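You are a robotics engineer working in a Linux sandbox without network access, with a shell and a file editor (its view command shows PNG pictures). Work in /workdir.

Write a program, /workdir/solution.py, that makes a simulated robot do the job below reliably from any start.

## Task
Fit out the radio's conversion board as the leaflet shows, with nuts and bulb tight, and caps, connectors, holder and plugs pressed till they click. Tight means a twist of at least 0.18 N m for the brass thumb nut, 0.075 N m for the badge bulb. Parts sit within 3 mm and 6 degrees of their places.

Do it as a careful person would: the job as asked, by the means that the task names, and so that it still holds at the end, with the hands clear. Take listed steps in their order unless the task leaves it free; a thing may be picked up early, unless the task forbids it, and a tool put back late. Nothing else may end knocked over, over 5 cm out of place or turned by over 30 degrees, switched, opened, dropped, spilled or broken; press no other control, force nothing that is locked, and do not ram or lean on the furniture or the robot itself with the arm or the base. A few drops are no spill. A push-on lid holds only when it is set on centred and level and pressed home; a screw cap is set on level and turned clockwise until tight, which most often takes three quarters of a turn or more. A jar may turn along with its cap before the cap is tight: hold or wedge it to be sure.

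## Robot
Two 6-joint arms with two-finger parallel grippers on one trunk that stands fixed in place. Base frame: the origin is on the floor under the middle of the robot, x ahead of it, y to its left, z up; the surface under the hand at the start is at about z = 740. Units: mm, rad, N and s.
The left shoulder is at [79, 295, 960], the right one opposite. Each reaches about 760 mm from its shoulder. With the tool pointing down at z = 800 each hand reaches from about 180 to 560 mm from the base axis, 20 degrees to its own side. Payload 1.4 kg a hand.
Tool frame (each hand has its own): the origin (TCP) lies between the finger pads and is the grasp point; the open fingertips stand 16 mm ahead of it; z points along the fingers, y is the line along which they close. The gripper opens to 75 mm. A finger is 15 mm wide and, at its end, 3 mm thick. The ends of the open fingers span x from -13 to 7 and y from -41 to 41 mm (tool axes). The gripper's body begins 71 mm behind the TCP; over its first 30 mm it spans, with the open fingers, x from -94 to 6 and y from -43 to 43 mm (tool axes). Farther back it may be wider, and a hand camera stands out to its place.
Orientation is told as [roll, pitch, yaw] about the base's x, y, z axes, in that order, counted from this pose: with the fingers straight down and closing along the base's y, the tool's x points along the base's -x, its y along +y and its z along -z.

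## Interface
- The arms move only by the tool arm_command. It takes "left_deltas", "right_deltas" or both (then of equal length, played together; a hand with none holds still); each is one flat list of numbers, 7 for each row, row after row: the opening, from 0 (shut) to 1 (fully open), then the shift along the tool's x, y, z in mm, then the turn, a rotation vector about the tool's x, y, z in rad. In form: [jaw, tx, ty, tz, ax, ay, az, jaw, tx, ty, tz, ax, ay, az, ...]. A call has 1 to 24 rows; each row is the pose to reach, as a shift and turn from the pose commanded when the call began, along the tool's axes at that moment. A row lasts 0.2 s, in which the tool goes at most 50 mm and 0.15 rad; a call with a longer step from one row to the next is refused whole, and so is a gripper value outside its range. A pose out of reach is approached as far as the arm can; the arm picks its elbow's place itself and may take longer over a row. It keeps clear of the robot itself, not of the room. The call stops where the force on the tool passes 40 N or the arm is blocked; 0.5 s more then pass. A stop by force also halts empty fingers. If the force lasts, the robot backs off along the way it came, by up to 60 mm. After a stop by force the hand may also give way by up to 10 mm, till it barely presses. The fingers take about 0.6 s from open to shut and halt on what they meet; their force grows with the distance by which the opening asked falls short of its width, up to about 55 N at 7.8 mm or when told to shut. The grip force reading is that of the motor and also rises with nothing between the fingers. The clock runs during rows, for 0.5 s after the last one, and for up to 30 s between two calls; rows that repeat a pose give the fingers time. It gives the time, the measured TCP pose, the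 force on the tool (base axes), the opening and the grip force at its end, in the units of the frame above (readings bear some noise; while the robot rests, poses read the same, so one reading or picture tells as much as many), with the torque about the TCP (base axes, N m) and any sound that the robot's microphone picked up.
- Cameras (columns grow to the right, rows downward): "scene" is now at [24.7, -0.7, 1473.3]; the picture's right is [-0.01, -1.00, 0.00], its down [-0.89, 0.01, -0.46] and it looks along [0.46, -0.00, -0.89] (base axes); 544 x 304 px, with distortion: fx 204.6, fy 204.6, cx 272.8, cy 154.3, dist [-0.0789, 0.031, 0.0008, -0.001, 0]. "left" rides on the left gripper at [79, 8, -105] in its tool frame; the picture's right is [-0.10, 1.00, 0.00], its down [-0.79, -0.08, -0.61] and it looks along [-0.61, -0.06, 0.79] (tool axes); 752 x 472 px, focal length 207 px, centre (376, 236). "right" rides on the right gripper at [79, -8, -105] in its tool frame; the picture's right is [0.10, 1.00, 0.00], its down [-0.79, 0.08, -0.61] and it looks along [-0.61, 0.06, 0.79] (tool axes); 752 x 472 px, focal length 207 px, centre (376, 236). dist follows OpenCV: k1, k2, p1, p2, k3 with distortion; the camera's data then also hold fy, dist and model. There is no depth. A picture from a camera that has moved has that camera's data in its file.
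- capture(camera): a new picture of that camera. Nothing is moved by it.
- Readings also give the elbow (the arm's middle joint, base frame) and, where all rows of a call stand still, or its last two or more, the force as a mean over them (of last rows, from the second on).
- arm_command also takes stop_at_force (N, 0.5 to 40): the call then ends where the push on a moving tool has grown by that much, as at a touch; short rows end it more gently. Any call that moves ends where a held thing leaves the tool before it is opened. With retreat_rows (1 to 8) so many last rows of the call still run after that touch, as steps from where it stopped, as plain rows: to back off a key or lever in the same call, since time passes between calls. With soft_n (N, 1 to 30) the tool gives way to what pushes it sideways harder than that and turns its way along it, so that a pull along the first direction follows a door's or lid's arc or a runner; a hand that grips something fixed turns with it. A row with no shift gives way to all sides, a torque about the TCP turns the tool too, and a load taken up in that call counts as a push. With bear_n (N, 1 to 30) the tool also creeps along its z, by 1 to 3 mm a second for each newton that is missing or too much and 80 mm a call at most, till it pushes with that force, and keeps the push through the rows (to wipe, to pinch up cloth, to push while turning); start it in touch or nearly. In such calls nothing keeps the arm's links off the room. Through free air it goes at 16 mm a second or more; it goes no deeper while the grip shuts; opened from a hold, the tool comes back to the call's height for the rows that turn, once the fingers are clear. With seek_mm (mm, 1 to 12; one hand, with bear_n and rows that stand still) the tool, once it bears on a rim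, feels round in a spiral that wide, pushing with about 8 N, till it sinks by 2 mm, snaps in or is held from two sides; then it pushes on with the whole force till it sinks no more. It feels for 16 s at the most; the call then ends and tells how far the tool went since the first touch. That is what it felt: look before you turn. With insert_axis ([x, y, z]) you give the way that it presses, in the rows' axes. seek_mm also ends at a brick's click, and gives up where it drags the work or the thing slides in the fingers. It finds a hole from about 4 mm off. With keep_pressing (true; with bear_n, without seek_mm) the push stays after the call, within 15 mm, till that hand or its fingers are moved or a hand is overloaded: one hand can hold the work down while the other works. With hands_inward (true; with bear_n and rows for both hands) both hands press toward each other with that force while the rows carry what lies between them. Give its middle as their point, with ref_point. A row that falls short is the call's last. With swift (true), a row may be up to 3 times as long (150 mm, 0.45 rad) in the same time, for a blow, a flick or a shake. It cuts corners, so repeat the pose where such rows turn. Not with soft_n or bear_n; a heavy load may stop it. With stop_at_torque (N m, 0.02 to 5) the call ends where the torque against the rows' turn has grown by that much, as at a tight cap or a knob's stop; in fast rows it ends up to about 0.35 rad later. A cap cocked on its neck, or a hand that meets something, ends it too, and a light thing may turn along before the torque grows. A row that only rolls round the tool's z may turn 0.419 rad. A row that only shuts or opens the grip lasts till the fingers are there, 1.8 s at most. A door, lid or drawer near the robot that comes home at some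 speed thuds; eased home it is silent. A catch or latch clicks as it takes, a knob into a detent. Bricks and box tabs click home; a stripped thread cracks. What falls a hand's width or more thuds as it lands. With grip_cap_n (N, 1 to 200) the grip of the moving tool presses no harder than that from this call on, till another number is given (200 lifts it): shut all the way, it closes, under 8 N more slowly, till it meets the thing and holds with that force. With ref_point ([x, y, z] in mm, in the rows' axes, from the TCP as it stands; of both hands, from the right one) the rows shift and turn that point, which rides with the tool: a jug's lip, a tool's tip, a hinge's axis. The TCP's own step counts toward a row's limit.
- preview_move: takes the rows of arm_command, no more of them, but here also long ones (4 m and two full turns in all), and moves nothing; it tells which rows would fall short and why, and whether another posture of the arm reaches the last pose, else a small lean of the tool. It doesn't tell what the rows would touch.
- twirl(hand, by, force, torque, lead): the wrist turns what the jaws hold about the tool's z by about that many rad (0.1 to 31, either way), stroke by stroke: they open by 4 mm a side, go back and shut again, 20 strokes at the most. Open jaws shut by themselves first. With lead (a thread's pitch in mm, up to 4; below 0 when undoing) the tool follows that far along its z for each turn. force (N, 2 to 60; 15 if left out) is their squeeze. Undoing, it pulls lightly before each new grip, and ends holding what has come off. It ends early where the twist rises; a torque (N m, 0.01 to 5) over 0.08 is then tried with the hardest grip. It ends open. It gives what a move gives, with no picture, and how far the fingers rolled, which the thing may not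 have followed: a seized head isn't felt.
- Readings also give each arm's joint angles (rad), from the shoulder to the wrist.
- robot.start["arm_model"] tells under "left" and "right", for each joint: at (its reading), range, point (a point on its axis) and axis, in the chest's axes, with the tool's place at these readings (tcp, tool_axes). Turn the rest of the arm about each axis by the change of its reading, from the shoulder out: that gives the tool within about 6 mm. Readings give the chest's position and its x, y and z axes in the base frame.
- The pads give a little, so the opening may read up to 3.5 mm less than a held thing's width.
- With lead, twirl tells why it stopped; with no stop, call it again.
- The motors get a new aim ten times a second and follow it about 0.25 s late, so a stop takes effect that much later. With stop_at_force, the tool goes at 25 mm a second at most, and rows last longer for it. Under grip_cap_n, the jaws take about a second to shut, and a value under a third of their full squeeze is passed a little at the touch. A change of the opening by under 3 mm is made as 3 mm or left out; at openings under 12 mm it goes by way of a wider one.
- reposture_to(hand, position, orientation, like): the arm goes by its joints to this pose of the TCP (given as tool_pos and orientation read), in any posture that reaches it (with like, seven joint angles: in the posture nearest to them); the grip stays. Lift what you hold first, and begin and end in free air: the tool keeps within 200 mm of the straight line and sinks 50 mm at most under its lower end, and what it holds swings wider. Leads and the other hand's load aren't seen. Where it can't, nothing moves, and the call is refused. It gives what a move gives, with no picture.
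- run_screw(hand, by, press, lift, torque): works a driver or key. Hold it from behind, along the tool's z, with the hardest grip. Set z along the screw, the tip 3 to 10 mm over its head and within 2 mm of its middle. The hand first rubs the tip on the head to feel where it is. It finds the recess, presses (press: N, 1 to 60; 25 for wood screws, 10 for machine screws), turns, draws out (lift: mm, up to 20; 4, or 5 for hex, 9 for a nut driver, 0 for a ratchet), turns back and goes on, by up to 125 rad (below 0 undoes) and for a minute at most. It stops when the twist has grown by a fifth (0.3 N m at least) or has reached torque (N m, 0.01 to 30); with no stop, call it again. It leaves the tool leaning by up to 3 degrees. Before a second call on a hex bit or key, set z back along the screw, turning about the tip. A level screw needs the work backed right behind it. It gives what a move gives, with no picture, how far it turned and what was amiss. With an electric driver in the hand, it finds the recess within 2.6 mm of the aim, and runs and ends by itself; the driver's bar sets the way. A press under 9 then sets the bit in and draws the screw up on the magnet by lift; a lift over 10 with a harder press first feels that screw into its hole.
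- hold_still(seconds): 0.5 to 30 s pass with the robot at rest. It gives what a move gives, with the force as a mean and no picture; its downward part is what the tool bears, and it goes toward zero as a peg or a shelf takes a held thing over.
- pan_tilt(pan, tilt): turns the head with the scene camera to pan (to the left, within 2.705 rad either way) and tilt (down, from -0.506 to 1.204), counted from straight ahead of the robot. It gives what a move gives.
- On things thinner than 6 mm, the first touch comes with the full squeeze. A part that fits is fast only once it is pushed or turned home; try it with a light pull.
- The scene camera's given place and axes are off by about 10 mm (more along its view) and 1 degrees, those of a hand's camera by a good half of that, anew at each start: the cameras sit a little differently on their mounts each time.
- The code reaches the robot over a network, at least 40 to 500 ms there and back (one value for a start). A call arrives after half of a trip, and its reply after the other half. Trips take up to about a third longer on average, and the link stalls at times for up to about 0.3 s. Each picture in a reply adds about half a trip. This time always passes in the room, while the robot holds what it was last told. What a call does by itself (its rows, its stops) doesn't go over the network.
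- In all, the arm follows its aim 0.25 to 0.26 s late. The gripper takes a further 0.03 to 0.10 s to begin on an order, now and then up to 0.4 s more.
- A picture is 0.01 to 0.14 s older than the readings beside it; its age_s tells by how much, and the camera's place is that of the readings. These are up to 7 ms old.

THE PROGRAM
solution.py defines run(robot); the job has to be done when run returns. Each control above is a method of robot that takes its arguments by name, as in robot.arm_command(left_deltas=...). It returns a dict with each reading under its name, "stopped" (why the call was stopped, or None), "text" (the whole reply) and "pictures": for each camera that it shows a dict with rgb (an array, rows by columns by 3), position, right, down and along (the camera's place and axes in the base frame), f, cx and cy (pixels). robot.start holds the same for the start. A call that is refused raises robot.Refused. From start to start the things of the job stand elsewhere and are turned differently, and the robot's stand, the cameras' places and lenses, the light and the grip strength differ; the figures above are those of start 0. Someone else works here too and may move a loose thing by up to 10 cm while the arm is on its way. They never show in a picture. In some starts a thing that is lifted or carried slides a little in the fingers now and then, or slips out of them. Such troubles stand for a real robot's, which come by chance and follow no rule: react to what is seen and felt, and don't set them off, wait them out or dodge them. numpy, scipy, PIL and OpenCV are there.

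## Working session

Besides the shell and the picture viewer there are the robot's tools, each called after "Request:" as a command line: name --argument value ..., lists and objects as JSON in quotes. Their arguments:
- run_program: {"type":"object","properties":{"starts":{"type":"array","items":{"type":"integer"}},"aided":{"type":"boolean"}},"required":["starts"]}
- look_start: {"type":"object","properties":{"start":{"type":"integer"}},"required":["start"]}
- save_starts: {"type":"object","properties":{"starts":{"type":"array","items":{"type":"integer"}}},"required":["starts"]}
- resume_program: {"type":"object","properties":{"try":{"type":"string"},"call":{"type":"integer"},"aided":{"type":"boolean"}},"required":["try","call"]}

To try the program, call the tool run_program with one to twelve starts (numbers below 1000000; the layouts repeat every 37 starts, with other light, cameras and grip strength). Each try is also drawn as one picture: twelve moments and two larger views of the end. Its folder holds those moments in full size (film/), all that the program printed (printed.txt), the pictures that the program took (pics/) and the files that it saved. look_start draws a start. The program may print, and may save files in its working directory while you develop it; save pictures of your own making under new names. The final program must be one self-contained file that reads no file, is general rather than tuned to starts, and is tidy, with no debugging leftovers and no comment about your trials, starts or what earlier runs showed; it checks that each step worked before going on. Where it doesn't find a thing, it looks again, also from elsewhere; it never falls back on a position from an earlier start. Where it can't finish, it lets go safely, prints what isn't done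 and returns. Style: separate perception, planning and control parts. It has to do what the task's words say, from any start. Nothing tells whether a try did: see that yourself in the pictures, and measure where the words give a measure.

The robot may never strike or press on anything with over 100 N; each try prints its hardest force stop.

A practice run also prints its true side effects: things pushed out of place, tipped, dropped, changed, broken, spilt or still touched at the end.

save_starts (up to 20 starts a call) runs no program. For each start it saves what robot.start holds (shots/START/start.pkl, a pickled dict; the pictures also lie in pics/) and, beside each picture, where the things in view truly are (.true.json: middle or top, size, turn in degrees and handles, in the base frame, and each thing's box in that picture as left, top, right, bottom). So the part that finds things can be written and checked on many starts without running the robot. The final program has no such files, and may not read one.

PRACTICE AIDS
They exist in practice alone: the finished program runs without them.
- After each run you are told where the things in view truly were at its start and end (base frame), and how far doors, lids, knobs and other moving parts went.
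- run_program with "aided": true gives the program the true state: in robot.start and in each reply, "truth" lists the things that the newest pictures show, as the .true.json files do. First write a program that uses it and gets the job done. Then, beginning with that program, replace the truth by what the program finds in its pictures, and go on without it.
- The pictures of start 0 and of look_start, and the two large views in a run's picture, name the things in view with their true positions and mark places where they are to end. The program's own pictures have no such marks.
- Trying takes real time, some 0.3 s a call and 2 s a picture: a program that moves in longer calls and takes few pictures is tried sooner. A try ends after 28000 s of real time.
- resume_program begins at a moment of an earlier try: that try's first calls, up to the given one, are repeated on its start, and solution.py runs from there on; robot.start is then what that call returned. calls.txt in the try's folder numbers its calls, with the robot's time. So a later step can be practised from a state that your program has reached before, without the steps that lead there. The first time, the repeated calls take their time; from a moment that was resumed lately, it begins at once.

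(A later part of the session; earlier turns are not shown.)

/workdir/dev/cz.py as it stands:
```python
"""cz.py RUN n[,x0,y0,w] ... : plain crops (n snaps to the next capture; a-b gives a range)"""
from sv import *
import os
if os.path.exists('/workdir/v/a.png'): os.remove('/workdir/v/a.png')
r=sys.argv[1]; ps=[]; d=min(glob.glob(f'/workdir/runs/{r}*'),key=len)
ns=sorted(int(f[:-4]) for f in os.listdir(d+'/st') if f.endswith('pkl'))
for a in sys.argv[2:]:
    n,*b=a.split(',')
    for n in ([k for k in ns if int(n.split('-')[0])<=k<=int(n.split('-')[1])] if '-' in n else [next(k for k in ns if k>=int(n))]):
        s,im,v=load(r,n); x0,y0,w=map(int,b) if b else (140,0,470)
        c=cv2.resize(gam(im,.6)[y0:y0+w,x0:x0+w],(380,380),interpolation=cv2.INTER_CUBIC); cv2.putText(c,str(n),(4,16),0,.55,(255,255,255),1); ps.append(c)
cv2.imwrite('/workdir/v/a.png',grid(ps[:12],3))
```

```bash
cd /workdir && cat src/h_skills.py
```

```text
# ======================================================================================
# Control: handling parts
# ======================================================================================

class Fitter:
    """Looks, picks, lays, sets in, presses and screws with either hand."""
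    PECKS = 6

    def __init__(self, robot):
        self.robot, self.scene = robot, Scene(robot.start)
        self.planner = Planner(self.scene)
        self.hands = {arm: Hand(robot, self.scene, arm) for arm in self.scene.arms.values()}
        self.finger_views = dict.fromkeys(self.hands, 0)

    # ---- travelling and looking

    def park(self, hand):
        if not hand.parked:
            hand.jaw = 1.0
            hand.follow(self.planner.path(hand.arm, hand.parking, hand.balls))
            hand.parked = True

    def travel(self, hand, target):
        for other in self.hands.values():
            if other is not hand:
                self.park(other)
        if hand.held and hand.held.kind is SUPPLY:
            way = self.planner.lead_in(hand.arm, target, hand.balls, hand.held, hand.leg.trailing)
            if way:
                hand.follow(way, 0.5)
                hand.leg.trailing = True
        hand.follow(self.planner.path(hand.arm, target, hand.balls))

    def come_over(self, hand, target):
        """Goes to target(), a pose on the board, after a look from above the board's fittings."""
        for _ in range(3):
            meant = target()
            self.travel(hand, self.planner.raised(hand.arm, meant, hand.balls, TABLE + STUD_TOP + 10))
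            view = hand.look()
            seen = self.scene.track_board(view)
            if hand.held:
                self.scene.track_held(view, hand.held)
            if seen is False:
                raise Trouble("the board is not where it was")
            if norm(target()[:3, 3] - meant[:3, 3]) < 8:
                return hand.glide(target(), 0.4)
        raise Trouble("the board does not keep still")

    def observe(self, point, distance, arm=None, sight=-UP):
        self.regain_board()
        return self._look_at(point, distance, arm, sight)

    def _look_at(self, point, distance, arm, sight):
        arm, tool = self.planner.viewpoint(point, distance, arm, sight)
        hand = self.hands[arm]
        hand.jaw = 1.0
        self.travel(hand, tool)
        view = hand.look()
        if self.finger_views[arm] < 4:
            self.finger_views[arm] += bool(self.scene.track_fingers(view))
        return view

    def views_of(self, thing):
        """Pictures of a thing: first from where a hand is, then from two sides."""
        hand = min(self.hands.values(), key=lambda h: norm(h.arm.pose[:3, 3] - thing.middle))
        yield hand.look()
        for side in (1, -1):
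            yield self.observe(thing.middle, 110 + 1.5 * thing.kind.radius, sight=unit(np.array([0.3, 0.5 * side, -1])))

    def find_board(self):
        for hand in self.hands.values():
            if self.scene.board.known:
                self.park(hand)
            else:
                hand.follow([hand.arm.reach(hand.parking)[0]])
                hand.parked = True
        for pan, tilt in ((0, 1.0), (0.15, 0.85), (-0.15, 1.15)):
            self.robot.pan_tilt(pan=pan, tilt=tilt)
            if self.scene.overview(self.robot.capture(camera="scene")["pictures"]["scene"]):
                return
        raise Trouble("the board is not to be seen")

    def regain_board(self):
        """Where the board has been missed, looks for it from above, in the end with the head camera."""
        for side in (1, -1):
            if self.scene.board_missed:
                sight = unit(np.array([0.35, 0.5 * side, -1]))
                self.scene.track_board(self._look_at(self.scene.board.middle, 290, None, sight))
        if self.scene.board_missed:
            self.find_board()

    def _outlooks(self, arm):
        return self.scene.board.pose[:3, 3] + np.array(
            [(-130, 100, 0), (-90, 280, 0), (80, 280, 0), (-60, 400, 0)]) * (1, arm.side, 1)

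    def explore(self):
        """Looks over the board and the whole mat with both hands."""
        scene = self.scene
        for arm in self.hands:
            for attempt in range(5):
                sight = unit(np.array([0.35, 0.5 * arm.side * (-1) ** attempt, -1]))
                if scene.track_board(self._look_at(scene.board.middle, 270, arm, sight)) and attempt:
                    break
            for point in self._outlooks(arm):
                scene.survey(self.observe(point, 270, arm))

    def search(self, kind, near):
        """Looks from `near` outward till all things of the kind are found."""
        around = near * (1, 1, 0) + TABLE * UP + np.array([(0, 0, 0), (-70, 0, 0), (40, 70, 0), (40, -70, 0)])
        farther = np.vstack([*map(self._outlooks, self.hands), self.scene.board.pose[:3, 3]])
        for point in [*around, *sorted(farther, key=lambda p: norm(p - near))]:
            with suppress(Trouble):
                self.scene.survey(self.observe(point, 180 if norm(point - near) < 100 else 250))
            self.review(self.scene.surplus())
            if self.scene.loose(kind) and kind not in self.scene.missing():
                return
        self.review(t for t in self.scene.parts if t.loose and not self.scene.loose(kind))
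        if not self.scene.loose(kind):
            raise Trouble(f"no {kind.name} is to be found")

    def review(self, things):
        """Takes a close look at things that may have been mistaken."""
        for thing in things:
            with suppress(Trouble):
                self.inspect(thing)

    def inspect(self, thing):
        """Takes a close look from above, to be sure which way round a part lies."""
        radius, grain = thing.kind.radius, thing.grain
        for distance in (85, 70):
            if thing.known and not thing.inspected:
                view, thing.grain = self.observe(thing.middle, distance + 1.6 * radius), np.inf
                self.scene.survey(view, 1.2)
                thing.inspected, grain = thing.grain < 0.55 + radius / 120, min(thing.grain, grain)
        thing.grain = grain
        if not thing.known:
            raise Trouble(f"the {thing.kind.name} is not where it was")

    def cord_by(self, thing):
        """Looks from above whether the cord is in the way of taking a part."""
        view = self.observe(thing.middle, 140 + thing.kind.radius)
        self.scene.survey(view)
        if not thing.known:
            raise Trouble(f"the {thing.kind.name} is not where it was")
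        return self.scene.cord_by(view, thing)

    # ---- taking and leaving

    def drag(self, thing, arm, first, last):
        """Draws a far part nearer under the back of a finger."""
        hand, believed = self.hands[arm], thing.middle
        self.travel(hand, shifted(first, 45 * UP))
        hand.close(20)
        for height in (24, 12):
            view = hand.look()
            self.scene.track_around(view, thing)
            self.scene.track(view, thing, 1)
            hand.glide(shifted(first, thing.middle - believed + height * UP), 0.3)
        hand.glide(shifted(first, thing.middle - believed), 0.12)
        hand.trace(line(hand.arm.pose, shifted(last, thing.middle - believed)), 0.12, push=2)
        hand.rise(40)
        thing.forget()
        self.scene.survey(hand.look())
        if not thing.known:
            self.scene.survey(self.observe(apply(last, (0, 0, FINGER[0, 0])), 120))

    def pick(self, thing, leg):
        scene, hand, kind = self.scene, self.hands[leg.arm], thing.kind

        def grasp():
            return aligned(kind, squared(thing), leg.start) @ leg.grasp

        hand.jaw = min(leg.gap / FULL_GAP, 1.0)
        self.travel(hand, shifted(grasp(), 30 * UP))
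        view = hand.look()
        scene.track_around(view, thing)
        if not (scene.track(view, thing, 0.5, 0.6, 12) is not False or scene.track(view, thing, 3)
                or scene.track_propped(view, thing)):
            thing.known = False
            scene.survey(view)
            raise Trouble(f"the {kind.name} is not where it was")
        if not self.planner.can_take(hand.arm, grasp(), leg.gap, thing):
            raise Trouble(f"the {kind.name} cannot be taken as planned")
        hand.glide(shifted(grasp(), 16 * UP))
        hand.glide(shifted(grasp(), 0.5 * UP), 0.25)
        view = hand.look()
        scene.track_around(view, thing)
        scene.track(view, thing, 0.2)
        hand.settle(grasp(), tolerance=1.4)
        if hand.bears and hand.arm.pose[2, 3] > grasp()[2, 3] + 3.5:
            raise Trouble(f"the fingers do not get down round the {kind.name}")
        hand.close(kind.squeeze)
        leg.start = aligned(kind, squared(thing), leg.start)
        scene.mat |= scene.footprint(kind, thing.pose, 10)
        self._take_hold(hand, thing, leg)
        for plug in scene.loose(PLUG) if kind is SUPPLY else ():
            leg.trailing = apply(inv(thing.pose), plug.middle)[0] < CORD_ROOT[0] - 25
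            plug.forget()
        hand.rise(25)
        if not hand.grips(leg.width):
            raise Trouble(f"the {kind.name} is not held right")
        scene.track_held(hand.look(), thing)
        return hand

    @staticmethod
    def _take_hold(hand, thing, leg):
        """Follows how the closing fingers have turned and centred a part."""
        tool, pinched = hand.arm.pose, leg.width is None
        if pinched:
            turned = in_line(thing.kind, leg.start, leg.start @ leg.grasp, hand.arm.gap)
            thing.local = turned @ inv(leg.start) @ thing.pose
            leg.grasp, leg.width = inv(turned) @ leg.start @ leg.grasp, hand.arm.gap + 1
        thing.hand_to(hand.arm)
        hand.held, hand.leg = thing, leg
        thing.loosen([1.1, 3, 0.4, 5 * DEG, 1 * DEG, 5 * DEG], tool[:3, :3])
        thing.constrain(tool @ inv(leg.grasp), [99, 0.1, 99, 0.4 * DEG, 99, 0.4 * DEG], tool[:3, :3], hand.arm)
        if pinched:
            thing.loosen([3, 3, 2, 4 * DEG, 4 * DEG, 10 * DEG])

    @staticmethod
    def let_go(hand, host=None):
        """Opens and withdraws. A loose plug gets more room, as its cord turns it between the fingers."""
        thing, hand.held = hand.held, None
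        thing.hand_to(host)
        hand.open(hand.arm.gap + RELEASE_PLAY + (14 if thing.kind is PLUG and host is None else 1.5))
        hand.withdraw(thing.kind.retreat)

    def lay(self, hand, where=None):
        """Sets the held part down at a pose on the mat, and sees how it comes to rest."""
        scene, thing = self.scene, hand.held
        if where is None:
            where = self.planner.resting_place(thing, hand.leg)

        def tool(height):
            level = where @ hand.leg.grasp
            part = level @ thing.local
            M = shifted(level, apply(where, thing.kind.middle) - apply(part, thing.kind.middle))
            under = min(apply(M @ thing.local, thing.kind.corners)[:, 2].min(), lowest(M, gripper_balls(hand.arm.gap)))
            return shifted(M, (height + scene.floor_under(M[:3, 3]) - under) * UP)

        self.travel(hand, tool(20))
        view = hand.look()
        scene.track_board(view)
        if not hand.grips(hand.arm.gap):
            raise Trouble(f"the {thing.kind.name} has slipped")
        scene.track_held(view, thing)
        hand.glide(tool(4), 0.25)
        if hand.bears and thing.kind.radius > 40:
            raise Trouble(f"something lies under the {thing.kind.name}")
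        hand.glide(tool(0.3), 0.1)
        self.let_go(hand)
        rest = settled(thing.kind, thing.pose, scene.floor_under(thing.middle))
        thing.put(rest, at_rest(thing.kind, rest, 3, 6 * DEG))
        thing.inspected &= thing.kind is not PLUG
        scene.mat &= ~scene.footprint(thing.kind, thing.pose, 5)
        view = hand.look()
        if not scene.track(view, thing):
            thing.known = False
            scene.survey(view)

    def recover(self, trouble):
        """Gets both hands empty and clear, whatever went wrong."""
        busy = max(self.hands.values(), key=lambda hand: not hand.parked)
        self.planner.setbacks.append(busy.arm.pose if trouble.tool is None else trouble.tool)
        for hand in self.hands.values():
            if hand.held and hand.arm.gap > 4:
                hand.held.inspected = False
                with suppress(Trouble):
                    hand.rise(hand.held.kind.entry + 8, 0.2)
                    self.lay(hand)
            if hand.held:
                hand.held.forget()
                hand.held = None
            if not hand.parked:
                with suppress(Trouble):
                    hand.open(max(hand.arm.gap + RELEASE_PLAY, 20))
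                    hand.glide(self.planner.raised(hand.arm, hand.arm.pose, hand.balls, TABLE + 50), 0.3)
        with suppress(Trouble):
            self.regain_board()

    # ---- fitting

    def set_in(self, hand, place):
        """Lowers the held part into its place and lets go; tells whether it clicked. Where it
        lands on the rim, it is lifted and tried again where the opening most likely is."""
        thing, kind, free_way = hand.held, place.kind, place.kind.entry - place.kind.stop

        def goal():
            return aligned(kind, place.pose, hand.leg.end) @ hand.leg.lean

        def tool(height, aside=(0, 0)):
            return shifted(goal(), (*aside, height)) @ inv(thing.local)

        def offset():
            return thing.pose[:3, 3] - goal()[:3, 3]

        def entered():
            return free_way < 3 or offset()[2] < kind.entry - min(5, 0.4 * kind.entry)

        self.come_over(hand, lambda: tool(kind.entry + 12))
        self._sight(hand, place)
        search = RimSearch(kind.capture, thing.doubt(place.host, thing.pose[:3, 3])[:2, :2])
        for _ in range(self.PECKS):
            if not self.planner.can_take(hand.arm, tool(kind.stop), hand.leg.width, thing):
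                raise Trouble(f"the {kind.name} cannot be set in as it is held")
            hand.glide(tool(kind.entry + 3, search.aim), 0.15)
            self._sight(hand, place)
            hand.settle(tool(kind.entry + 3, search.aim), thing.local[:3, 3])
            clicks, tried = hand.clicks, offset()[:2]
            hand.glide(tool(kind.entry - min(free_way + 2.5, 8), search.aim), 0.12, 0)
            if not entered() and hand.force[2] < 5:
                hand.glide(tool(kind.entry - min(free_way + 2.5, 8) - 3.5, search.aim), 0.1, 0)
            if entered():
                if free_way > 7:
                    hand.glide(tool(kind.stop - 1.5, search.aim), 0.15, 0)
                if kind.clicks and hand.clicks == clicks:
                    hand.press(thing.local[:3, 3], offset()[2] + 4)
                if hand.clicks == clicks:
                    self._sight(hand, place)
                inside = min(kind.entry - 2, 5) if kind.clicks else kind.entry - min(0.62 * free_way - 0.6, 9)
                if hand.clicks > clicks or offset()[2] < inside and norm(offset()[:2]) < kind.capture + 2.5:
                    place.part = thing
                    self.let_go(hand, place.host)
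                    return hand.clicks > clicks
            search.missed(tried)
            hand.glide(tool(kind.entry + 7, search.aim), 0.2, 0)
        raise Trouble(f"the {kind.name} does not go in")

    def _sight(self, hand, place):
        """Sees where the held part and its place are."""
        scene, view = self.scene, hand.look()
        seen = scene.track_board(view)
        for thing in scene.things:
            if thing.parent is scene.board and thing.kind is AMP:
                seen = scene.track(view, thing, 0.15, 0.45, 16) or scene.track(view, thing, 1) or seen
        if seen is False:
            raise Trouble("the board is not where it was")
        if not hand.grips(hand.leg.width):
            raise Trouble(f"the {place.kind.name} has slipped")
        scene.track_held(view, hand.held)

    def press_home(self, place, force):
        """Presses a part that stands in its place with the shut fingertips; True on a click."""
        thing = place.part
        arm, poke, point = self.planner.poke(thing, place.pose)
        hand = self.hands[arm]

        def tool(height):
            return shifted(place.pose @ poke, (thing.pose[2, 3] - place.pose[2, 3] + height) * UP)

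        self.travel(hand, tool(30))
        hand.close(20)
        self.come_over(hand, lambda: tool(12))
        self.scene.track(hand.look(), thing)
        hand.settle(tool(4), point)
        clicks = hand.clicks
        hand.glide(tool(-2), 0.1, 0)
        clicked = hand.clicks > clicks or hand.press(point, place.kind.stop + 5, force)
        hand.rise(25)
        return clicked

    def screw(self, place, turns):
        """Turns a part clockwise, stroke by stroke; True if it is tight within so many turns."""
        scene, thing, thread = self.scene, place.part, place.kind.thread
        arm, stroke, width = self.planner.stroke(thing, place.pose)
        hand, sweep = self.hands[arm], (len(stroke) - 1) * STROKE_STEP / (2 * np.pi)

        def tools(height=0.0):
            return shifted(place.pose @ stroke, (place.height + height) * UP)

        hand.jaw = (width + STROKE_PLAY) / FULL_GAP
        self.come_over(hand, lambda: tools(20)[0])
        goal, firmness, frictions = place.turns + turns, 0, []
        for n in count():
            if n % 4 == 0:
                scene.track_board(hand.look())
                hand.glide(tools(3 if n else 8)[0], 0.2)
                hand.settle(tools()[0], tolerance=1.4)
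            hand.close(thread.squeeze)
            if not hand.grips(width):
                raise Trouble(f"the {thing.kind.name} is not between the fingers")
            push = thread.push * (place.height < thread.pitch)
            stopped = hand.trace(tools(-0.7)[1:], 0.4 if firmness else 1.0, push=push, stop_at_torque=thread.limit)
            reached = int(norm(tools()[:, :3, :3] - arm.pose[:3, :3], axis=(1, 2)).argmin())
            place.turns += sweep * reached / (len(stroke) - 1)
            hard = stopped and reached <= 2 or n > 0 and hand.moment[2] - np.mean(frictions) > thread.tight
            firmness = firmness + 1 + hard if stopped or hard else 0
            if push:
                hand.trace(tools()[reached:reached + 1], 0.5)
            hand.open(width + STROKE_PLAY)
            if firmness >= 3 or place.turns >= goal and not firmness:
                hand.rise(25)
                return firmness >= 3
            hand.trace(tools()[reached::-1], 1.1)
            frictions.append(np.clip(-hand.moment[2], 0, 0.1))
```

```bash
cd /workdir/dev && python cz.py 041_start212 37 42 && dev=1; cd /workdir; grep -n "robot's body" runs/04*/log.txt runs/039*/log.txt | cut -c1-230 | wc -l;  grep -h "robot's body" runs/04*/log.txt runs/039*/log.txt | cut -c1-250 | head -70
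```

```text
24
44 101s l travel<pick<move 15 [202.2 156.9 878.6] F [-0.5  2.   2.2] M [ 0.07 -0.02 -0.02] gap 38.0 0.1 left hand out of reach, approached as far as the arm can: row 13 (row 13: the arm would meet the robot's body; short by 40.0 mm and 0.0 rad)
49 108s l travel<pick<move 5 [202.  155.2 822. ] F [0.  0.5 1.1] M [ 0.01  0.   -0.03] gap 38.0 0.1 left hand out of reach, approached as far as the arm can: row 4 (row 4: the arm would meet the robot's body; short by 19.0 mm and 0.0 rad)
286 501s l travel<pick<fetch 18 [217. 208. 821.] F [-1.  -1.   1.8] M [0.02 0.07 0.03] gap 39.8 0.0 left hand out of reach, approached as far as the arm can: row 17 (row 17: the arm would meet the robot's body; short by 17.0 mm and 0.0 rad)
572 776s l travel<pick<fetch 18 [212.3 330.1 833.6] F [1.1 0.3 1.4] M [-0.04 -0.01  0.05] gap 39.8 0.2 left hand out of reach, approached as far as the arm can: row 17 (row 17: the arm would meet the robot's body; short by 37.0 mm and 0.0 rad)
663 965s l travel<pick<fetch 18 [212.8 350.7 827.7] F [0.5 0.2 1.4] M [ 0.   -0.02 -0.05] gap 39.6 0.0 left hand out of reach, approached as far as the arm can: row 17 (row 17: the arm would meet the robot's body; short by 29.0 mm and 0.0 rad)
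668 975s l travel<pick<fetch 18 [213.3 331.2 830.4] F [-0.1  0.2  2.4] M [-0.03  0.03  0.01] gap 39.6 0.1 left hand out of reach, approached as far as the arm can: row 17 (row 17: the arm would meet the robot's body; short by 34.0 mm and 0.0 rad)
912 1433s l travel<pick<fetch 21 [218.6 285.6 806.5] F [-0.1 -0.3  2.5] M [ 0.02  0.   -0.05] gap 40.0 0.1 left hand out of reach, approached as far as the arm can: row 20 (row 20: the arm would meet the robot's body; short by 14.0 mm and 0.0 rad)
32 82s l travel<pick<move 14 [191.6 166.3 876.7] F [ 2.  -0.8  0. ] M [ 0.05  0.   -0.01] gap 38.0 0.1 left hand out of reach, approached as far as the arm can: row 11 (row 11: the arm would meet the robot's body; short by 23.0 mm and 0.0 rad)
36 93s l travel<pick<move 14 [202.9 158.5 798.1] F [ 0.  -1.   1.7] M [0.02 0.02 0.04] gap 38.0 0.0 left hand out of reach, approached as far as the arm can: row 14 (row 14: the arm would meet the robot's body; short by 4.0 mm and 0.0 rad)
46 133s l travel<pick<move 16 [181.   92.7 873.3] F [-0.7  0.4  1.6] M [ 0.1   0.01 -0.02] gap 38.0 0.0 left hand out of reach, approached as far as the arm can: row 13 (row 13: the arm would meet the robot's body; short by 5.0 mm and 0.0 rad)
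49 140s l travel<pick<move 6 [180.6  97.3 874.7] F [-0.2  0.3  1.1] M [ 0.03 -0.01  0.02] gap 26.0 0.1 left hand out of reach, approached as far as the arm can: row 3 (row 3: the arm would meet the robot's body; short by 15.0 mm and 0.0 rad)
52 148s l travel<pick<move 6 [180.1  94.7 875.6] F [-0.4  0.5  1.1] M [ 0.01  0.05 -0.03] gap 26.0 0.1 left hand out of reach, approached as far as the arm can: row 3 (row 3: the arm would meet the robot's body; short by 17.0 mm and 0.0 rad)
55 155s l travel<pick<move 7 [180.   95.6 873.8] F [0.  1.3 1.7] M [0.   0.04 0.02] gap 38.0 0.0 left hand out of reach, approached as far as the arm can: row 4 (row 4: the arm would meet the robot's body; short by 3.0 mm and 0.0 rad)
59 169s r travel<pick<move 20 [186.2  76.4 872.7] F [0.7 0.3 2.3] M [-0.04 -0.04  0.02] gap 38.0 0.1 right hand out of reach, approached as far as the arm can: row 18 (row 18: the arm would meet the robot's body; short by 34.0 mm and 0.0 rad)
184 378s l travel<pick<fetch 11 [181.5  95.6 872.2] F [-0.4  0.2  1. ] M [0.01 0.03 0.03] gap 38.0 0.1 left hand out of reach, approached as far as the arm can: row 9 (row 9: the arm would meet the robot's body; short by 37.0 mm and 0.0 rad)
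476 994s l travel<pick<fetch 10 [176.5 102.  876.4] F [-0.6  1.5  3.3] M [-0.02  0.    0.03] gap 38.0 0.1 left hand out of reach, approached as far as the arm can: row 8 (row 8: the arm would meet the robot's body; short by 38.0 mm and 0.0 rad)
488 1027s l travel<pick<fetch 21 [182.3  89.  875.3] F [ 1.1 -1.   4.5] M [0.02 0.08 0.05] gap 38.0 0.1 left hand out of reach, approached as far as the arm can: row 19 (row 19: the arm would meet the robot's body; short by 30.0 mm and 0.0 rad)
685 1487s r travel<pick<fetch 20 [188.3  82.5 871.4] F [-3.8 -3.3  0.5] M [-0.02 -0.05 -0.04] gap 38.6 0.1 right hand out of reach, approached as far as the arm can: row 18 (row 18: the arm would meet the robot's body; short by 36.0 mm and 0.0 rad)
697 1519s l travel<pick<fetch 11 [180.  101.  875.4] F [-0.1 -0.1  2.1] M [ 0.05 -0.03 -0.04] gap 38.0 0.0 left hand out of reach, approached as far as the arm can: row 9 (row 9: the arm would meet the robot's body; short by 39.0 mm and 0.0 rad)
1170 2508s l glide<withdraw<let_go 10 [309.4 175.6 837.5] F [ 0.6  0.8 -2.6] M [-0.05  0.   -0.04] gap 18.5 0.1 left hand out of reach, approached as far as the arm can: row 6 (row 6: the arm would meet the robot's body; short by 4.0 mm and 0.0 rad)
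1196 2552s l travel<pick<fetch 16 [202.1 354.3 846.3] F [ 0.8 -0.1 -2.4] M [-0.02 -0.06  0.  ] gap 43.7 0.1 stops so far: 1 stopped in row 16 (left hand): the arm was blocked (arm near the robot's body); the commanded pose is now the measured one
   TROUBLE move stopped: stopped in row 16 (left hand): the arm was blocked (arm near the robot's body); the commanded pose is now the measured one
1199 2557s l travel<pick<fetch 7 [200.3 355.2 827.2] F [-0.9  0.6  1.7] M [-0.02  0.03  0.02] gap 43.7 0.0 left hand out of reach, approached as far as the arm can: row 6 (row 6: the arm would meet the robot's body; short by 26.0 mm and 0.0 rad) stop
1201 2559s l glide<pick<fetch 4 [200.2 354.4 819.1] F [-0.5  1.   1.8] M [-0.03  0.04  0.01] gap 43.7 0.0 left hand out of reach, approached as far as the arm can: row 2 (row 2: the arm would meet the robot's body; short by 7.0 mm and 0.0 rad) stops 
```

View /workdir/v/a.png

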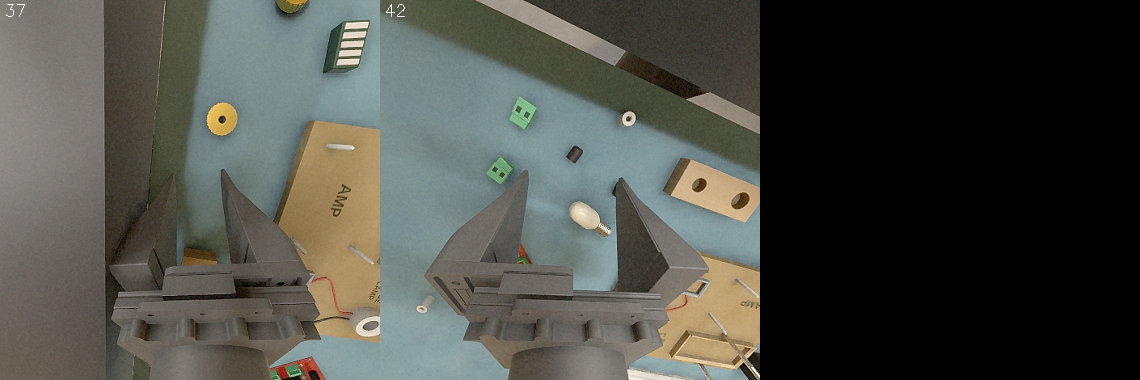

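```bash
cd /workdir && cat src/a_geometry.py && sed -n 95,354p src/b_models.py
```

```text
"""Fits out the radio's conversion board in the order of its leaflet.

Geometry and models   poses, the arms' kinematics, shapes of the gripper and the parts
Perception            one Kalman filter over arms and things, fed by model edges in pictures
Planning              grasps, regrasps on the mat, viewpoints and free paths
Control               moving, gripping, setting in, pressing and screwing
Job                   the leaflet's steps, each checked before the next

Units are mm, rad and N. A pose is a 4 x 4 matrix, a twist is (shift, rotation vector).
"""
import re
from contextlib import suppress
from dataclasses import dataclass
from functools import cache, reduce
from itertools import count

import cv2
import numpy as np
from numpy.linalg import inv, norm
from scipy import ndimage
from scipy.spatial import ConvexHull
from scipy.spatial.transform import Rotation

# ======================================================================================
# Geometry
# ======================================================================================

TABLE = 740.0
DEG = np.pi / 180
UP = np.array([0.0, 0.0, 1.0])
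FINGERS_DOWN = np.diag([-1.0, 1.0, -1.0])


def rot(axis, angle):
    """Rotation matrices about "x", "y" or "z"; angle may be an array."""
    k = "xyz".index(axis)
    i, j = (k + 1) % 3, (k + 2) % 3
    R = np.zeros(np.shape(angle) + (3, 3))
    R[..., k, k] = 1
    R[..., i, i] = R[..., j, j] = np.cos(angle)
    R[..., j, i] = np.sin(angle)
    R[..., i, j] = -R[..., j, i]
    return R


def pose(R=np.eye(3), p=(0, 0, 0)):
    M = np.zeros(np.broadcast_shapes(np.shape(R)[:-2], np.shape(p)[:-1]) + (4, 4))
    M[..., :3, :3], M[..., :3, 3], M[..., 3, 3] = R, p, 1
    return M


def shifted(M, by):
    return pose(M[..., :3, :3], M[..., :3, 3] + by)


def apply(M, points):
    """Points of the frame M, in the frame that M is given in."""
    points = np.asarray(points, float)
    origin = M[..., :3, 3] if points.ndim == 1 else M[..., None, :3, 3]
    return points @ np.swapaxes(M[..., :3, :3], -1, -2) + origin


def twist(x, centre=np.zeros(3)):
    R = Rotation.from_rotvec(x[3:]).as_matrix()
    return pose(R, x[:3] + centre - R @ centre)


def untwist(M, centre=np.zeros(3)):
    return np.r_[apply(M, centre) - centre, Rotation.from_matrix(M[:3, :3]).as_rotvec()]


def adjoint(M):
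    """Takes small twists of the frame M to the frame that M is given in."""
    R = M[:3, :3]
    return np.block([[R, np.cross(M[:3, 3], R.T).T], [np.zeros((3, 3)), R]])


def tool_axes(yaw, tilt):
    """Fingers closing level; a positive tilt points them outward along the yaw."""
    return rot("z", yaw) @ rot("y", -np.asarray(tilt, float)) @ FINGERS_DOWN


def unit(v):
    return v / (norm(v, axis=-1, keepdims=True) + 1e-12)


# Nominal kinematics; side is 1 for the left arm and -1 for its mirror image.
JOINT_LOW = np.array([-2.583, -1.535, 0.035, -1.535, 0.035, -2.059])
JOINT_HIGH = np.array([3.019, 2.059, 3.054, 1.535, 3.106, 2.059])
UPPER_ARM, FOREARM, WRIST_LINK = 264.0, np.array([245.0, 0.0, 60.0]), 74.0
WRIST_TO_TCP = np.array([44.0, 0.0, 166.3])


def shoulder(side):
    return np.array([60.0, 300.0 * side, 960.0])


def stretch_to(point):
    """How far a point lies from the nearer shoulder, seen from above."""
    return min(norm((point - shoulder(side))[:2]) for side in (1, -1))


def chain(side, q):
    """Tool pose, and a point on and the direction of each joint's axis."""
    R1 = rot("z", -side * q[0])
    R2 = R1 @ rot("y", q[1])
    R3 = R2 @ rot("y", q[2] - np.pi / 2)
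    R4 = R3 @ rot("y", q[3] - np.pi / 2)
    R5 = R4 @ rot("x", side * (q[4] - np.pi / 2))
    R6 = R5 @ rot("z", side * q[5]) @ FINGERS_DOWN
    points = np.cumsum([shoulder(side), 20 * R1[:, 0], UPPER_ARM * R2[:, 2], R3 @ FOREARM,
                        -WRIST_LINK * R4[:, 2], np.zeros(3)], axis=0)
    axes = np.array([-side * UP, *[R1[:, 1]] * 3, side * R4[:, 0], side * R5[:, 2]])
    return pose(R6, points[5] + R6 @ WRIST_TO_TCP), points, axes


def solve_joints(side, M):
    """Joint angles for tool poses, and the elbow's bend (negative out of reach)."""
    R = M[..., :3, :3]
    x, y, z = np.moveaxis(M[..., :3, 3] - R @ WRIST_TO_TCP - shoulder(side), -1, 0)
    bearing = np.arctan2(y, x)
    Q = rot("z", -bearing) @ R @ FINGERS_DOWN
    pitch = np.arctan2(Q[..., 0, 2], Q[..., 2, 2])
    out, up = np.hypot(x, y) - 20 + WRIST_LINK * np.sin(pitch), z + WRIST_LINK * np.cos(pitch)
    fore = norm(FOREARM)
    cosine = (out ** 2 + up ** 2 - UPPER_ARM ** 2 - fore ** 2) / (2 * UPPER_ARM * fore)
    bend = np.arccos(np.clip(cosine, -1, 1))
    lift = np.arctan2(out, up) - np.arctan2(fore * np.sin(bend), UPPER_ARM + fore * np.cos(bend))
    elbow = bend + np.arctan2(FOREARM[2], FOREARM[0])
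    q = np.stack([-side * bearing, lift, elbow, pitch + np.pi - lift - elbow,
                  np.pi / 2 + side * np.arcsin(np.clip(-Q[..., 1, 2], -1, 1)),
                  side * np.arctan2(Q[..., 1, 0], Q[..., 1, 1])], -1)
    return q, np.where(cosine > 1, 1 - cosine, bend)


                yield self.centre + r * spokes[:, :, 0] + z * UP, spokes[:, :, 1]
        e = eye - self.centre
        cosine = (self.r0 + self.flare * (e[2] - self.z0)) / norm(e[:2])
        if abs(cosine) < 1:
            for u in rot("z", np.arctan2(e[1], e[0]) + np.arccos(cosine) * np.r_[1, -1])[:, :, 0]:
                yield from _dots_on_line(self.centre + u * self.r0 + self.z0 * UP,
                                         self.centre + u * self.r1 + self.z1 * UP, step)

    def distance(self, points):
        p = points - self.centre
        out = norm(p[..., :2], axis=-1) - max(self.r0, self.r1)
        over = np.maximum(self.z0 - p[..., 2], p[..., 2] - self.z1)
        return np.where((out > 0) & (over > 0), np.hypot(out, over), np.maximum(out, over))


def _dots_on_line(a, b, step):
    length = norm(b - a)
    if length > 0.8 * step:
        n = min(int(length / step) + 1, 40)
        yield a + np.outer((np.arange(n) + 0.7) / (n + 0.4), b - a), np.tile(unit(b - a), (n, 1))


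def slab(xy, size, z0, z1):
    return [(xy[0] + i * size[0] / 2, xy[1] + j * size[1] / 2, z)
            for i in (-1, 1) for j in (-1, 1) for z in (z0, z1)]


def block(xy, size, z0, z1, colour, **looks):
    return Prism(slab(xy, size, z0, z1), colour, **looks)


def rod(xy, radius, z0, z1, colour, **looks):
    return Cone(xy, (z0, radius), (z1, radius), colour, **looks)


def hole(xy, radius, z, colour):
    return rod(xy, radius, z - 0.05, z + 0.05, colour)


def lathe(profile, colour, **looks):
    return [Cone((0, 0), a, b, colour, **looks) for a, b in zip(profile, profile[1:]) if b[0] > a[0]]


def fence(xy, inner, wall, z0, z1, colour, bevel, **looks):
    """Four walls round a pocket, with a bevel that leads into it."""
    section = [(0, z0), (0, z1 - bevel), (bevel, z1), (wall, z1), (wall, z0)]
    return [Prism([(xy[0] + i * (inner[0] / 2 + out), xy[1] + j * (inner[1] / 2 + out), z)
                   for out, z in section for i, j in ends], colour, **looks)
            for ends in (((1, 1), (1, -1)), ((-1, 1), (-1, -1)), ((1, 1), (-1, 1)), ((1, -1), (-1, -1)))]


# One finger by levels along the tool's z: (z, rear edge, thickness); the front edge is at x = 6.
FINGER = np.array([(15.4, -4.7, 3.2), (0, -17.4, 5.7), (-8, -22.6, 7), (-40, -43.5, 19.7), (-62, -90, 23)])
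FINGER_FRONT, FULL_GAP = 6.0, 75.0
PAD_POINTS = np.array([(x, 0, z) for x in (-4, 0, 2.5, 4.5) for z in (4, 8, 11, 13.5)])    # between the pads


def finger(side, gap):
    return [Prism([(x, side * (gap / 2 + y), z) for z, rear, thick in FINGER[levels]
                   for x in (FINGER_FRONT, rear) for y in (0, thick)], GREY, sharp=sharp, shade=0)
            for levels, sharp in ((slice(0, 3), True), (slice(2, 4), True), (slice(3, 5), False))]


FINGER_SOLIDS = {side: finger(side, 0) for side in (1, -1)}
PALM_SOLIDS = [block((-44, 0), (100, 90), -100, -62, GREY)]
CAMERA_AT = np.array([79.0, 0.0, -105.0])
TRUNK_FRONT, TRUNK_TOP, SHOULDER_RADIUS = 160.0, 905.0, 80.0


def _finger_balls():
    for z in (13.8, 11, 7.5, 4, 0, -5, -11, -18, -26, -35, -45, -55):
        rear, thick = (np.interp(-z, -FINGER[:, 0], FINGER[:, k]) for k in (1, 2))
        r = thick / 2
        for x in np.linspace(FINGER_FRONT - r, rear + r, int((FINGER_FRONT - rear) / thick) + 2):
            yield x, r, z, r


FINGER_BALLS = np.array(list(_finger_balls()))
PALM_BALLS = np.array(
    [(x, y, z, 10) for x in np.linspace(-85, -3, 6) for y in np.linspace(-36, 36, 5) for z in (-71, -92)]
    + [(-88, y, -68, 15) for y in np.linspace(-32, 32, 5)]
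    + [(-44, 0, z, r) for z, r in ((-125, 36), (-165, 36), (-205, 40), (-240, 48))]
    + [(x, 0, -126, 13) for x in (10, 30, 50)] + [(86, y, -115, 21.5) for y in (-8, 8)])


def gripper_balls(gap):
    """Spheres (x, y, z, radius) that fill the gripper, in the tool frame."""
    balls = FINGER_BALLS + (0, gap / 2, 0, 0)
    return np.vstack([balls, balls * (1, -1, 1, 1), PALM_BALLS])


def gripper_bodies(tool, gap):
    return [(PALM_SOLIDS, tool)] + [(solids, tool @ pose(p=(0, side * gap / 2, 0)))
                                    for side, solids in FINGER_SOLIDS.items()]


@dataclass(frozen=True)
class Grip:
    """Where a part is held: the fingers close along its "x" or "y" over `point`,
    which then lies `depth` ahead of the TCP."""
    axis: str
    width: float
    point: tuple
    depth: float


@dataclass(frozen=True)
class Thread:
    """How a part is screwed home."""
    pitch: float
    squeeze: float
    tight: float    # the twist that counts as tight, with a margin
    limit: float    # the rise of the twist at which a stroke is stopped
    push: float     # on the last turn, so that what the part is screwed into doesn't turn along


UPRIGHT, UPSIDE_DOWN, ON_SIDE, ON_BACK = np.eye(3), rot("x", np.pi), rot("y", np.pi / 2), rot("x", -np.pi / 2)
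ON_NECK_AND_RIM = rot("y", 49 * DEG)
ON_PIN = rot("y", np.array([67, 50]) * DEG)     # a plug whose stiff cord holds its tail up


@dataclass(eq=False)
class Kind:
    """A kind of thing. Its frame stands at the middle of its foot, as it is fitted."""
    name: str
    solids: list
    palette: tuple = ()         # the colours by which it is spotted
    count: int = 1
    rests: tuple = (UPRIGHT,)   # the ways in which it can lie, the usual one first
    turns: int = 1              # how often it looks the same in a turn about z; 0 if round
    grips: tuple = ()
    squeeze: float = 40.0
    entry: float = 0.0          # how deep it goes into its place
    approach: float = 12.0      # from how far over that it has to come straight down
    retreat: float = 16.0       # how far the open fingers draw back from it before they rise
    stop: float = 0.0           # how far over its seat it rests till it is pressed or screwed
    capture: float = 2.0        # from how far aside it still slides in
    clicks: bool = False
    thread: Thread = None
    self_righting: float = 0.0  # the lean from which it safely settles upright
    lean: float = 0.0           # how far it may lean about its x when it is taken or let go
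    tilt_cost: float = 0.3      # how much a tool tilted by 45 degrees hampers fitting it
    cord_free: tuple = ()       # sizes of the areas round its middle in which the cord would be caught

    def __post_init__(self):
        self.corners = np.vstack([s.corners for s in self.solids])
        self.low, self.high = self.corners.min(0), self.corners.max(0)
        self.middle = (self.low + self.high) / 2
        self.radius = norm(self.corners - self.middle, axis=1).max()

    @property
    def hull(self):
        """Points that fill its bounding box."""
        ticks = [np.linspace(a, b, int((b - a) / 16) + 2) for a, b in zip(self.low, self.high)]
        return np.stack(np.meshgrid(*ticks), -1).reshape(-1, 3)

    def resting(self, R, xy, floor=TABLE):
        """The pose with axes R and the middle over xy, touching the floor."""
        middle, lowest = R @ self.middle, (R[..., 2, :] @ self.corners.T).min(-1)
        return pose(R, (np.asarray(xy) @ np.eye(2, 3) - middle) * (1, 1, 0)
                    + np.multiply.outer(floor - lowest, UP))


BOARD_TOP, POST_TOP, STUD_TOP, PCB = 15.0, 41.0, 75.0, 1.6
AMP_AT, TRAY_AT, SEAT_AT = np.array([-62.65, -44.9]), np.array([-58.5, 52.5]), (86, 50.5)
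CLIPS_AT, STUDS_AT = [(44, -52), (100, -52)], [TRAY_AT + (0, y) for y in (34, -34)]
AMP_HOLES = [(x, y) for y in (32, -32) for x in (-49, 49)]
SOCKETS_AT, JACK_AT = [(-18, -27), (18, -27)], (-42, 0)
CORD_ROOT, CORD_LENGTH = np.array([-65.0, 0.0, 17.0]), 230.0    # from the power supply to the plug

OPEN_FINGERS = Kind("open fingers", finger(1, FULL_GAP) + finger(-1, FULL_GAP))
BOARD = Kind("board", [
    block((0, 0), (260, 190), 3, BOARD_TOP, MDF),
    *[rod(AMP_AT + xy, 1.8, BOARD_TOP, POST_TOP, WHITE) for xy in AMP_HOLES],
    *[rod(xy, 2.7, BOARD_TOP, STUD_TOP, STEEL, sharp=False) for xy in STUDS_AT],
    *fence(TRAY_AT, (112.8, 44.7), 4.1, BOARD_TOP, 22, (165, 120, 72), 2, shade=0.5),
    *[s for xy in CLIPS_AT for s in fence(xy, (30.9, 20.8), 3, BOARD_TOP, 20.2, (135, 128, 122), 1.2, shade=0.6)],
    rod(SEAT_AT, 18, BOARD_TOP, 27, WHITE), hole(SEAT_AT, 9.1, 27, (100, 85, 65))])
LEAFLET = Kind("leaflet", [
    Prism([(x, y, z) for x, z in outline for y in (-212, 212)], colour, sharp=sharp, shade=0.1)
    for outline, colour, sharp in ((((0, 0), (0, 4), (75, 124), (76, 122)), WHITE, True),
                                   (((75, 124), (76, 122), (170, 276), (171, 274)), WHITE, False),
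                                   (((2, 0), (171, 272), (175, 0)), MDF, False))])
STAND = Kind("stand", [
    block((0, 0), (40, 100), 0, 17, WOOD),
    hole((0, 27), 9.75, 17, (120, 90, 55)), hole((0, -27), 7.5, 17, (120, 90, 55))], (WOOD,))
SPACER = Kind("spacer", [
    rod((0, 0), 6, 0, 14, WHITE), *[hole((0, 0), 2.3, z, (90, 85, 75)) for z in (0, 14)]],
    (WHITE, CREAM), count=4, rests=(UPRIGHT, ON_SIDE), turns=0, grips=(Grip("y", 12, (0, 0, 8), 9),),
    entry=26, self_righting=25 * DEG)
AMP = Kind("amplifier", [
    block((0, 0), (110, 76), 0, PCB, RED), *[hole(xy, 2.45, PCB, MAT) for xy in AMP_HOLES],
    block((0, 9), (38, 26), PCB, 23, (16, 14, 12)), block((46, 0), (15.4, 28.5), PCB, 2.1, BLUE),
    rod(JACK_AT, 7, PCB, 13, BLACK), hole(JACK_AT, 3.5, 13, (8, 6, 6)),
    *[s for xy in SOCKETS_AT for s in fence(xy, (15.6, 10.6), 2.25, PCB, 8.8, GREEN, 1, shade=0.6)],
    *[rod((x, y), 4, PCB, 9.7, STEEL) for x in (-27, 27) for y in (-11, 24.3)]],
    (RED, BLACK, GREEN, BLUE), grips=(Grip("y", 26, (0, 9, 15), 6), Grip("x", 38, (0, 7, 17), 8)), squeeze=50, entry=12)
CAP = Kind("cap", [
    *lathe([(0, 5.9), (13.1, 5.9), (15, 4)], BLACK, shade=0.6), hole((0, 0), 2.7, 0, (22, 20, 18))],
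    (BLACK,), count=4, rests=(ON_SIDE, UPRIGHT, UPSIDE_DOWN), turns=0, grips=(Grip("y", 12, (0, 0, 7.5), 9.5),),
    squeeze=55, entry=10.4, stop=1.5, clicks=True, self_righting=25 * DEG)
TERMINAL = Kind("terminal block", [
    block((0, 0), (15.2, 10.2), 0, 7, GREEN), block((0, 0), (17, 13), 7, 22, GREEN),
    *[block((x, y), (4, 0.1), 10, 15, (35, 50, 25)) for x in (-4, 4) for y in (-6.5, 6.5)],
    *[hole((x, 0), 2.5, 22, STEEL) for x in (-4, 4)]],
    (GREEN,), count=2, rests=(ON_BACK, UPRIGHT, ON_SIDE, UPSIDE_DOWN), turns=2,
    grips=(Grip("x", 17, (0, 0, 15), 9), Grip("y", 13, (0, 0, 15), 9)),
    squeeze=55, entry=7, stop=6, capture=1.5, clicks=True, self_righting=10 * DEG, tilt_cost=0.8)
SUPPLY = Kind("power supply", [
    Prism(slab((0, 0), (110, 42.3), 1.5, 30.5) + slab((0, 0), (107, 39.3), 0, 32), BLACK),
    block((-60, 0), (10, 7.5), 13, 20.5, BLACK),
    *[block(xy, size, 32, 32.1, PRINT, sharp=False) for xy, size in (((32, -1), (24, 7.5)), ((-18, 10), (57, 4)))]],
    (BLACK,), grips=tuple(Grip("y", 43, (x, 0, 21), 3) for x in (0, -17, 17, -28, 28)), squeeze=55, entry=5.6,
    approach=58, lean=20 * DEG, cord_free=((90, 66),))
BAR = Kind("clamp bar", [
    block((0, 0), (22, 90), 0, 12, WOOD),
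    *[hole((0, y), 3.65, z, (60, 50, 35)) for y in (-34, 34) for z in (0, 12)]],
    (WOOD,), rests=(UPRIGHT, ON_SIDE), turns=2, grips=(Grip("x", 22, (0, 0, 6.5), 9.5),), entry=28,
    cord_free=((22, 88), (42, 28)))
NUT = Kind("thumb nut", [
    *lathe([(0, 7.7), (7, 7.7), (7, 13), (15, 13)], BRASS, shade=0.55, glint=GLINTING_BRASS),
    *[hole((0, 0), 3.1, z, (30, 25, 10)) for z in (0, 15)]],
    (BRASS, GLINTING_BRASS), count=2, rests=(UPRIGHT, UPSIDE_DOWN, ON_SIDE, ON_NECK_AND_RIM), turns=0,
    grips=(Grip("y", 26, (0, 0, 11), 8),), entry=16, stop=5.5, thread=Thread(1.0, 50, 0.35, 0.4, 0),
    cord_free=((36, 22), (22, 36)))
PLUG = Kind("plug", [
    rod((0, 0), 2.75, 0, 9, STEEL, sharp=False),
    *lathe([(9, 5.8), (30.5, 5.8), (30.5, 4.2), (40.5, 2.4)], BLACK)],
    (BLACK,), rests=(ON_SIDE, *ON_PIN), turns=0, grips=(Grip("y", 11.6, (0, 0, 21), 9.5),),
    squeeze=55, entry=9, retreat=70, stop=8, clicks=True)
LEVER = Kind("lever connector", [
    block((0, 0), (30, 20), 0, 12.5, DARK_GREEN),
    *[block((5.67 * i, 0), (4.3, 16.3), 12.5, 14, WHITE) for i in range(-2, 3)]],
    (DARK_GREEN, PALE_GREEN, WHITE), count=2, rests=(UPRIGHT, ON_BACK, ON_SIDE, UPSIDE_DOWN), turns=2,
    grips=(Grip("y", 20, (0, 0, 11.5), 10), Grip("x", 30, (0, 0, 11.5), 10)),
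    squeeze=55, entry=5, stop=4, capture=1.5, clicks=True)
HOLDER = Kind("lamp holder", [
    *lathe([(0, 9), (11, 9), (11, 13.1), (45.3, 13.1)], WHITE, shade=0.3),
    hole((0, 0), 6.3, 45.3, (140, 125, 110))],
    (WHITE, CREAM), rests=(ON_SIDE, UPRIGHT, UPSIDE_DOWN), turns=0, grips=(Grip("y", 26, (0, 0, 30), 4),),
    squeeze=55, entry=11.5, stop=10, clicks=True, self_righting=8 * DEG)
BULB = Kind("bulb", [
    rod((0, 0), 5.9, 0, 20.4, STEEL, sharp=False),
    *lathe([(20.4, 6.9), (26.6, 11.2), (46.3, 11.2), (52.6, 8.6), (56, 3.2)], CREAM, shade=0.1)],
    (WHITE, CREAM), rests=(ON_SIDE,), turns=0, grips=(Grip("y", 22.4, (0, 0, 37), 5.5),), squeeze=20,
    entry=18, stop=5, thread=Thread(2.0, 35, 0.1, 0.25, 22))

# Room on and beside the board that will be taken up.
FITTINGS = Kind("fittings", [
    block(AMP_AT, (110, 76), BOARD_TOP, 52, RED), block(TRAY_AT, (110, 43), BOARD_TOP, 47, BLACK),
    block(TRAY_AT, (26, 94), 47, STUD_TOP, WOOD)])
CORD_ARCH = Kind("cord", [Prism(
    [(-95, -60, 95), (-95, -30, 95), (-140, -60, 85), (-110, 20, 90), (-125, 58, 40), (-170, -40, 60),
     (-170, 55, 60), (-180, -40, 0), (-180, 55, 0), (-125, -60, 0), (-125, 58, 0)], BLACK)])
CORD_LANE = block((-237, 30), (214, 204), 0, 60, CORD)  # where cord and plug come to lie once the supply is in

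AFTER_SUPPLY = (BAR, NUT, LEVER, HOLDER, BULB)
LOOSE_KINDS = (AMP, SUPPLY, STAND, BAR, LEVER, BULB, HOLDER, NUT, TERMINAL, PLUG, SPACER, CAP)
```

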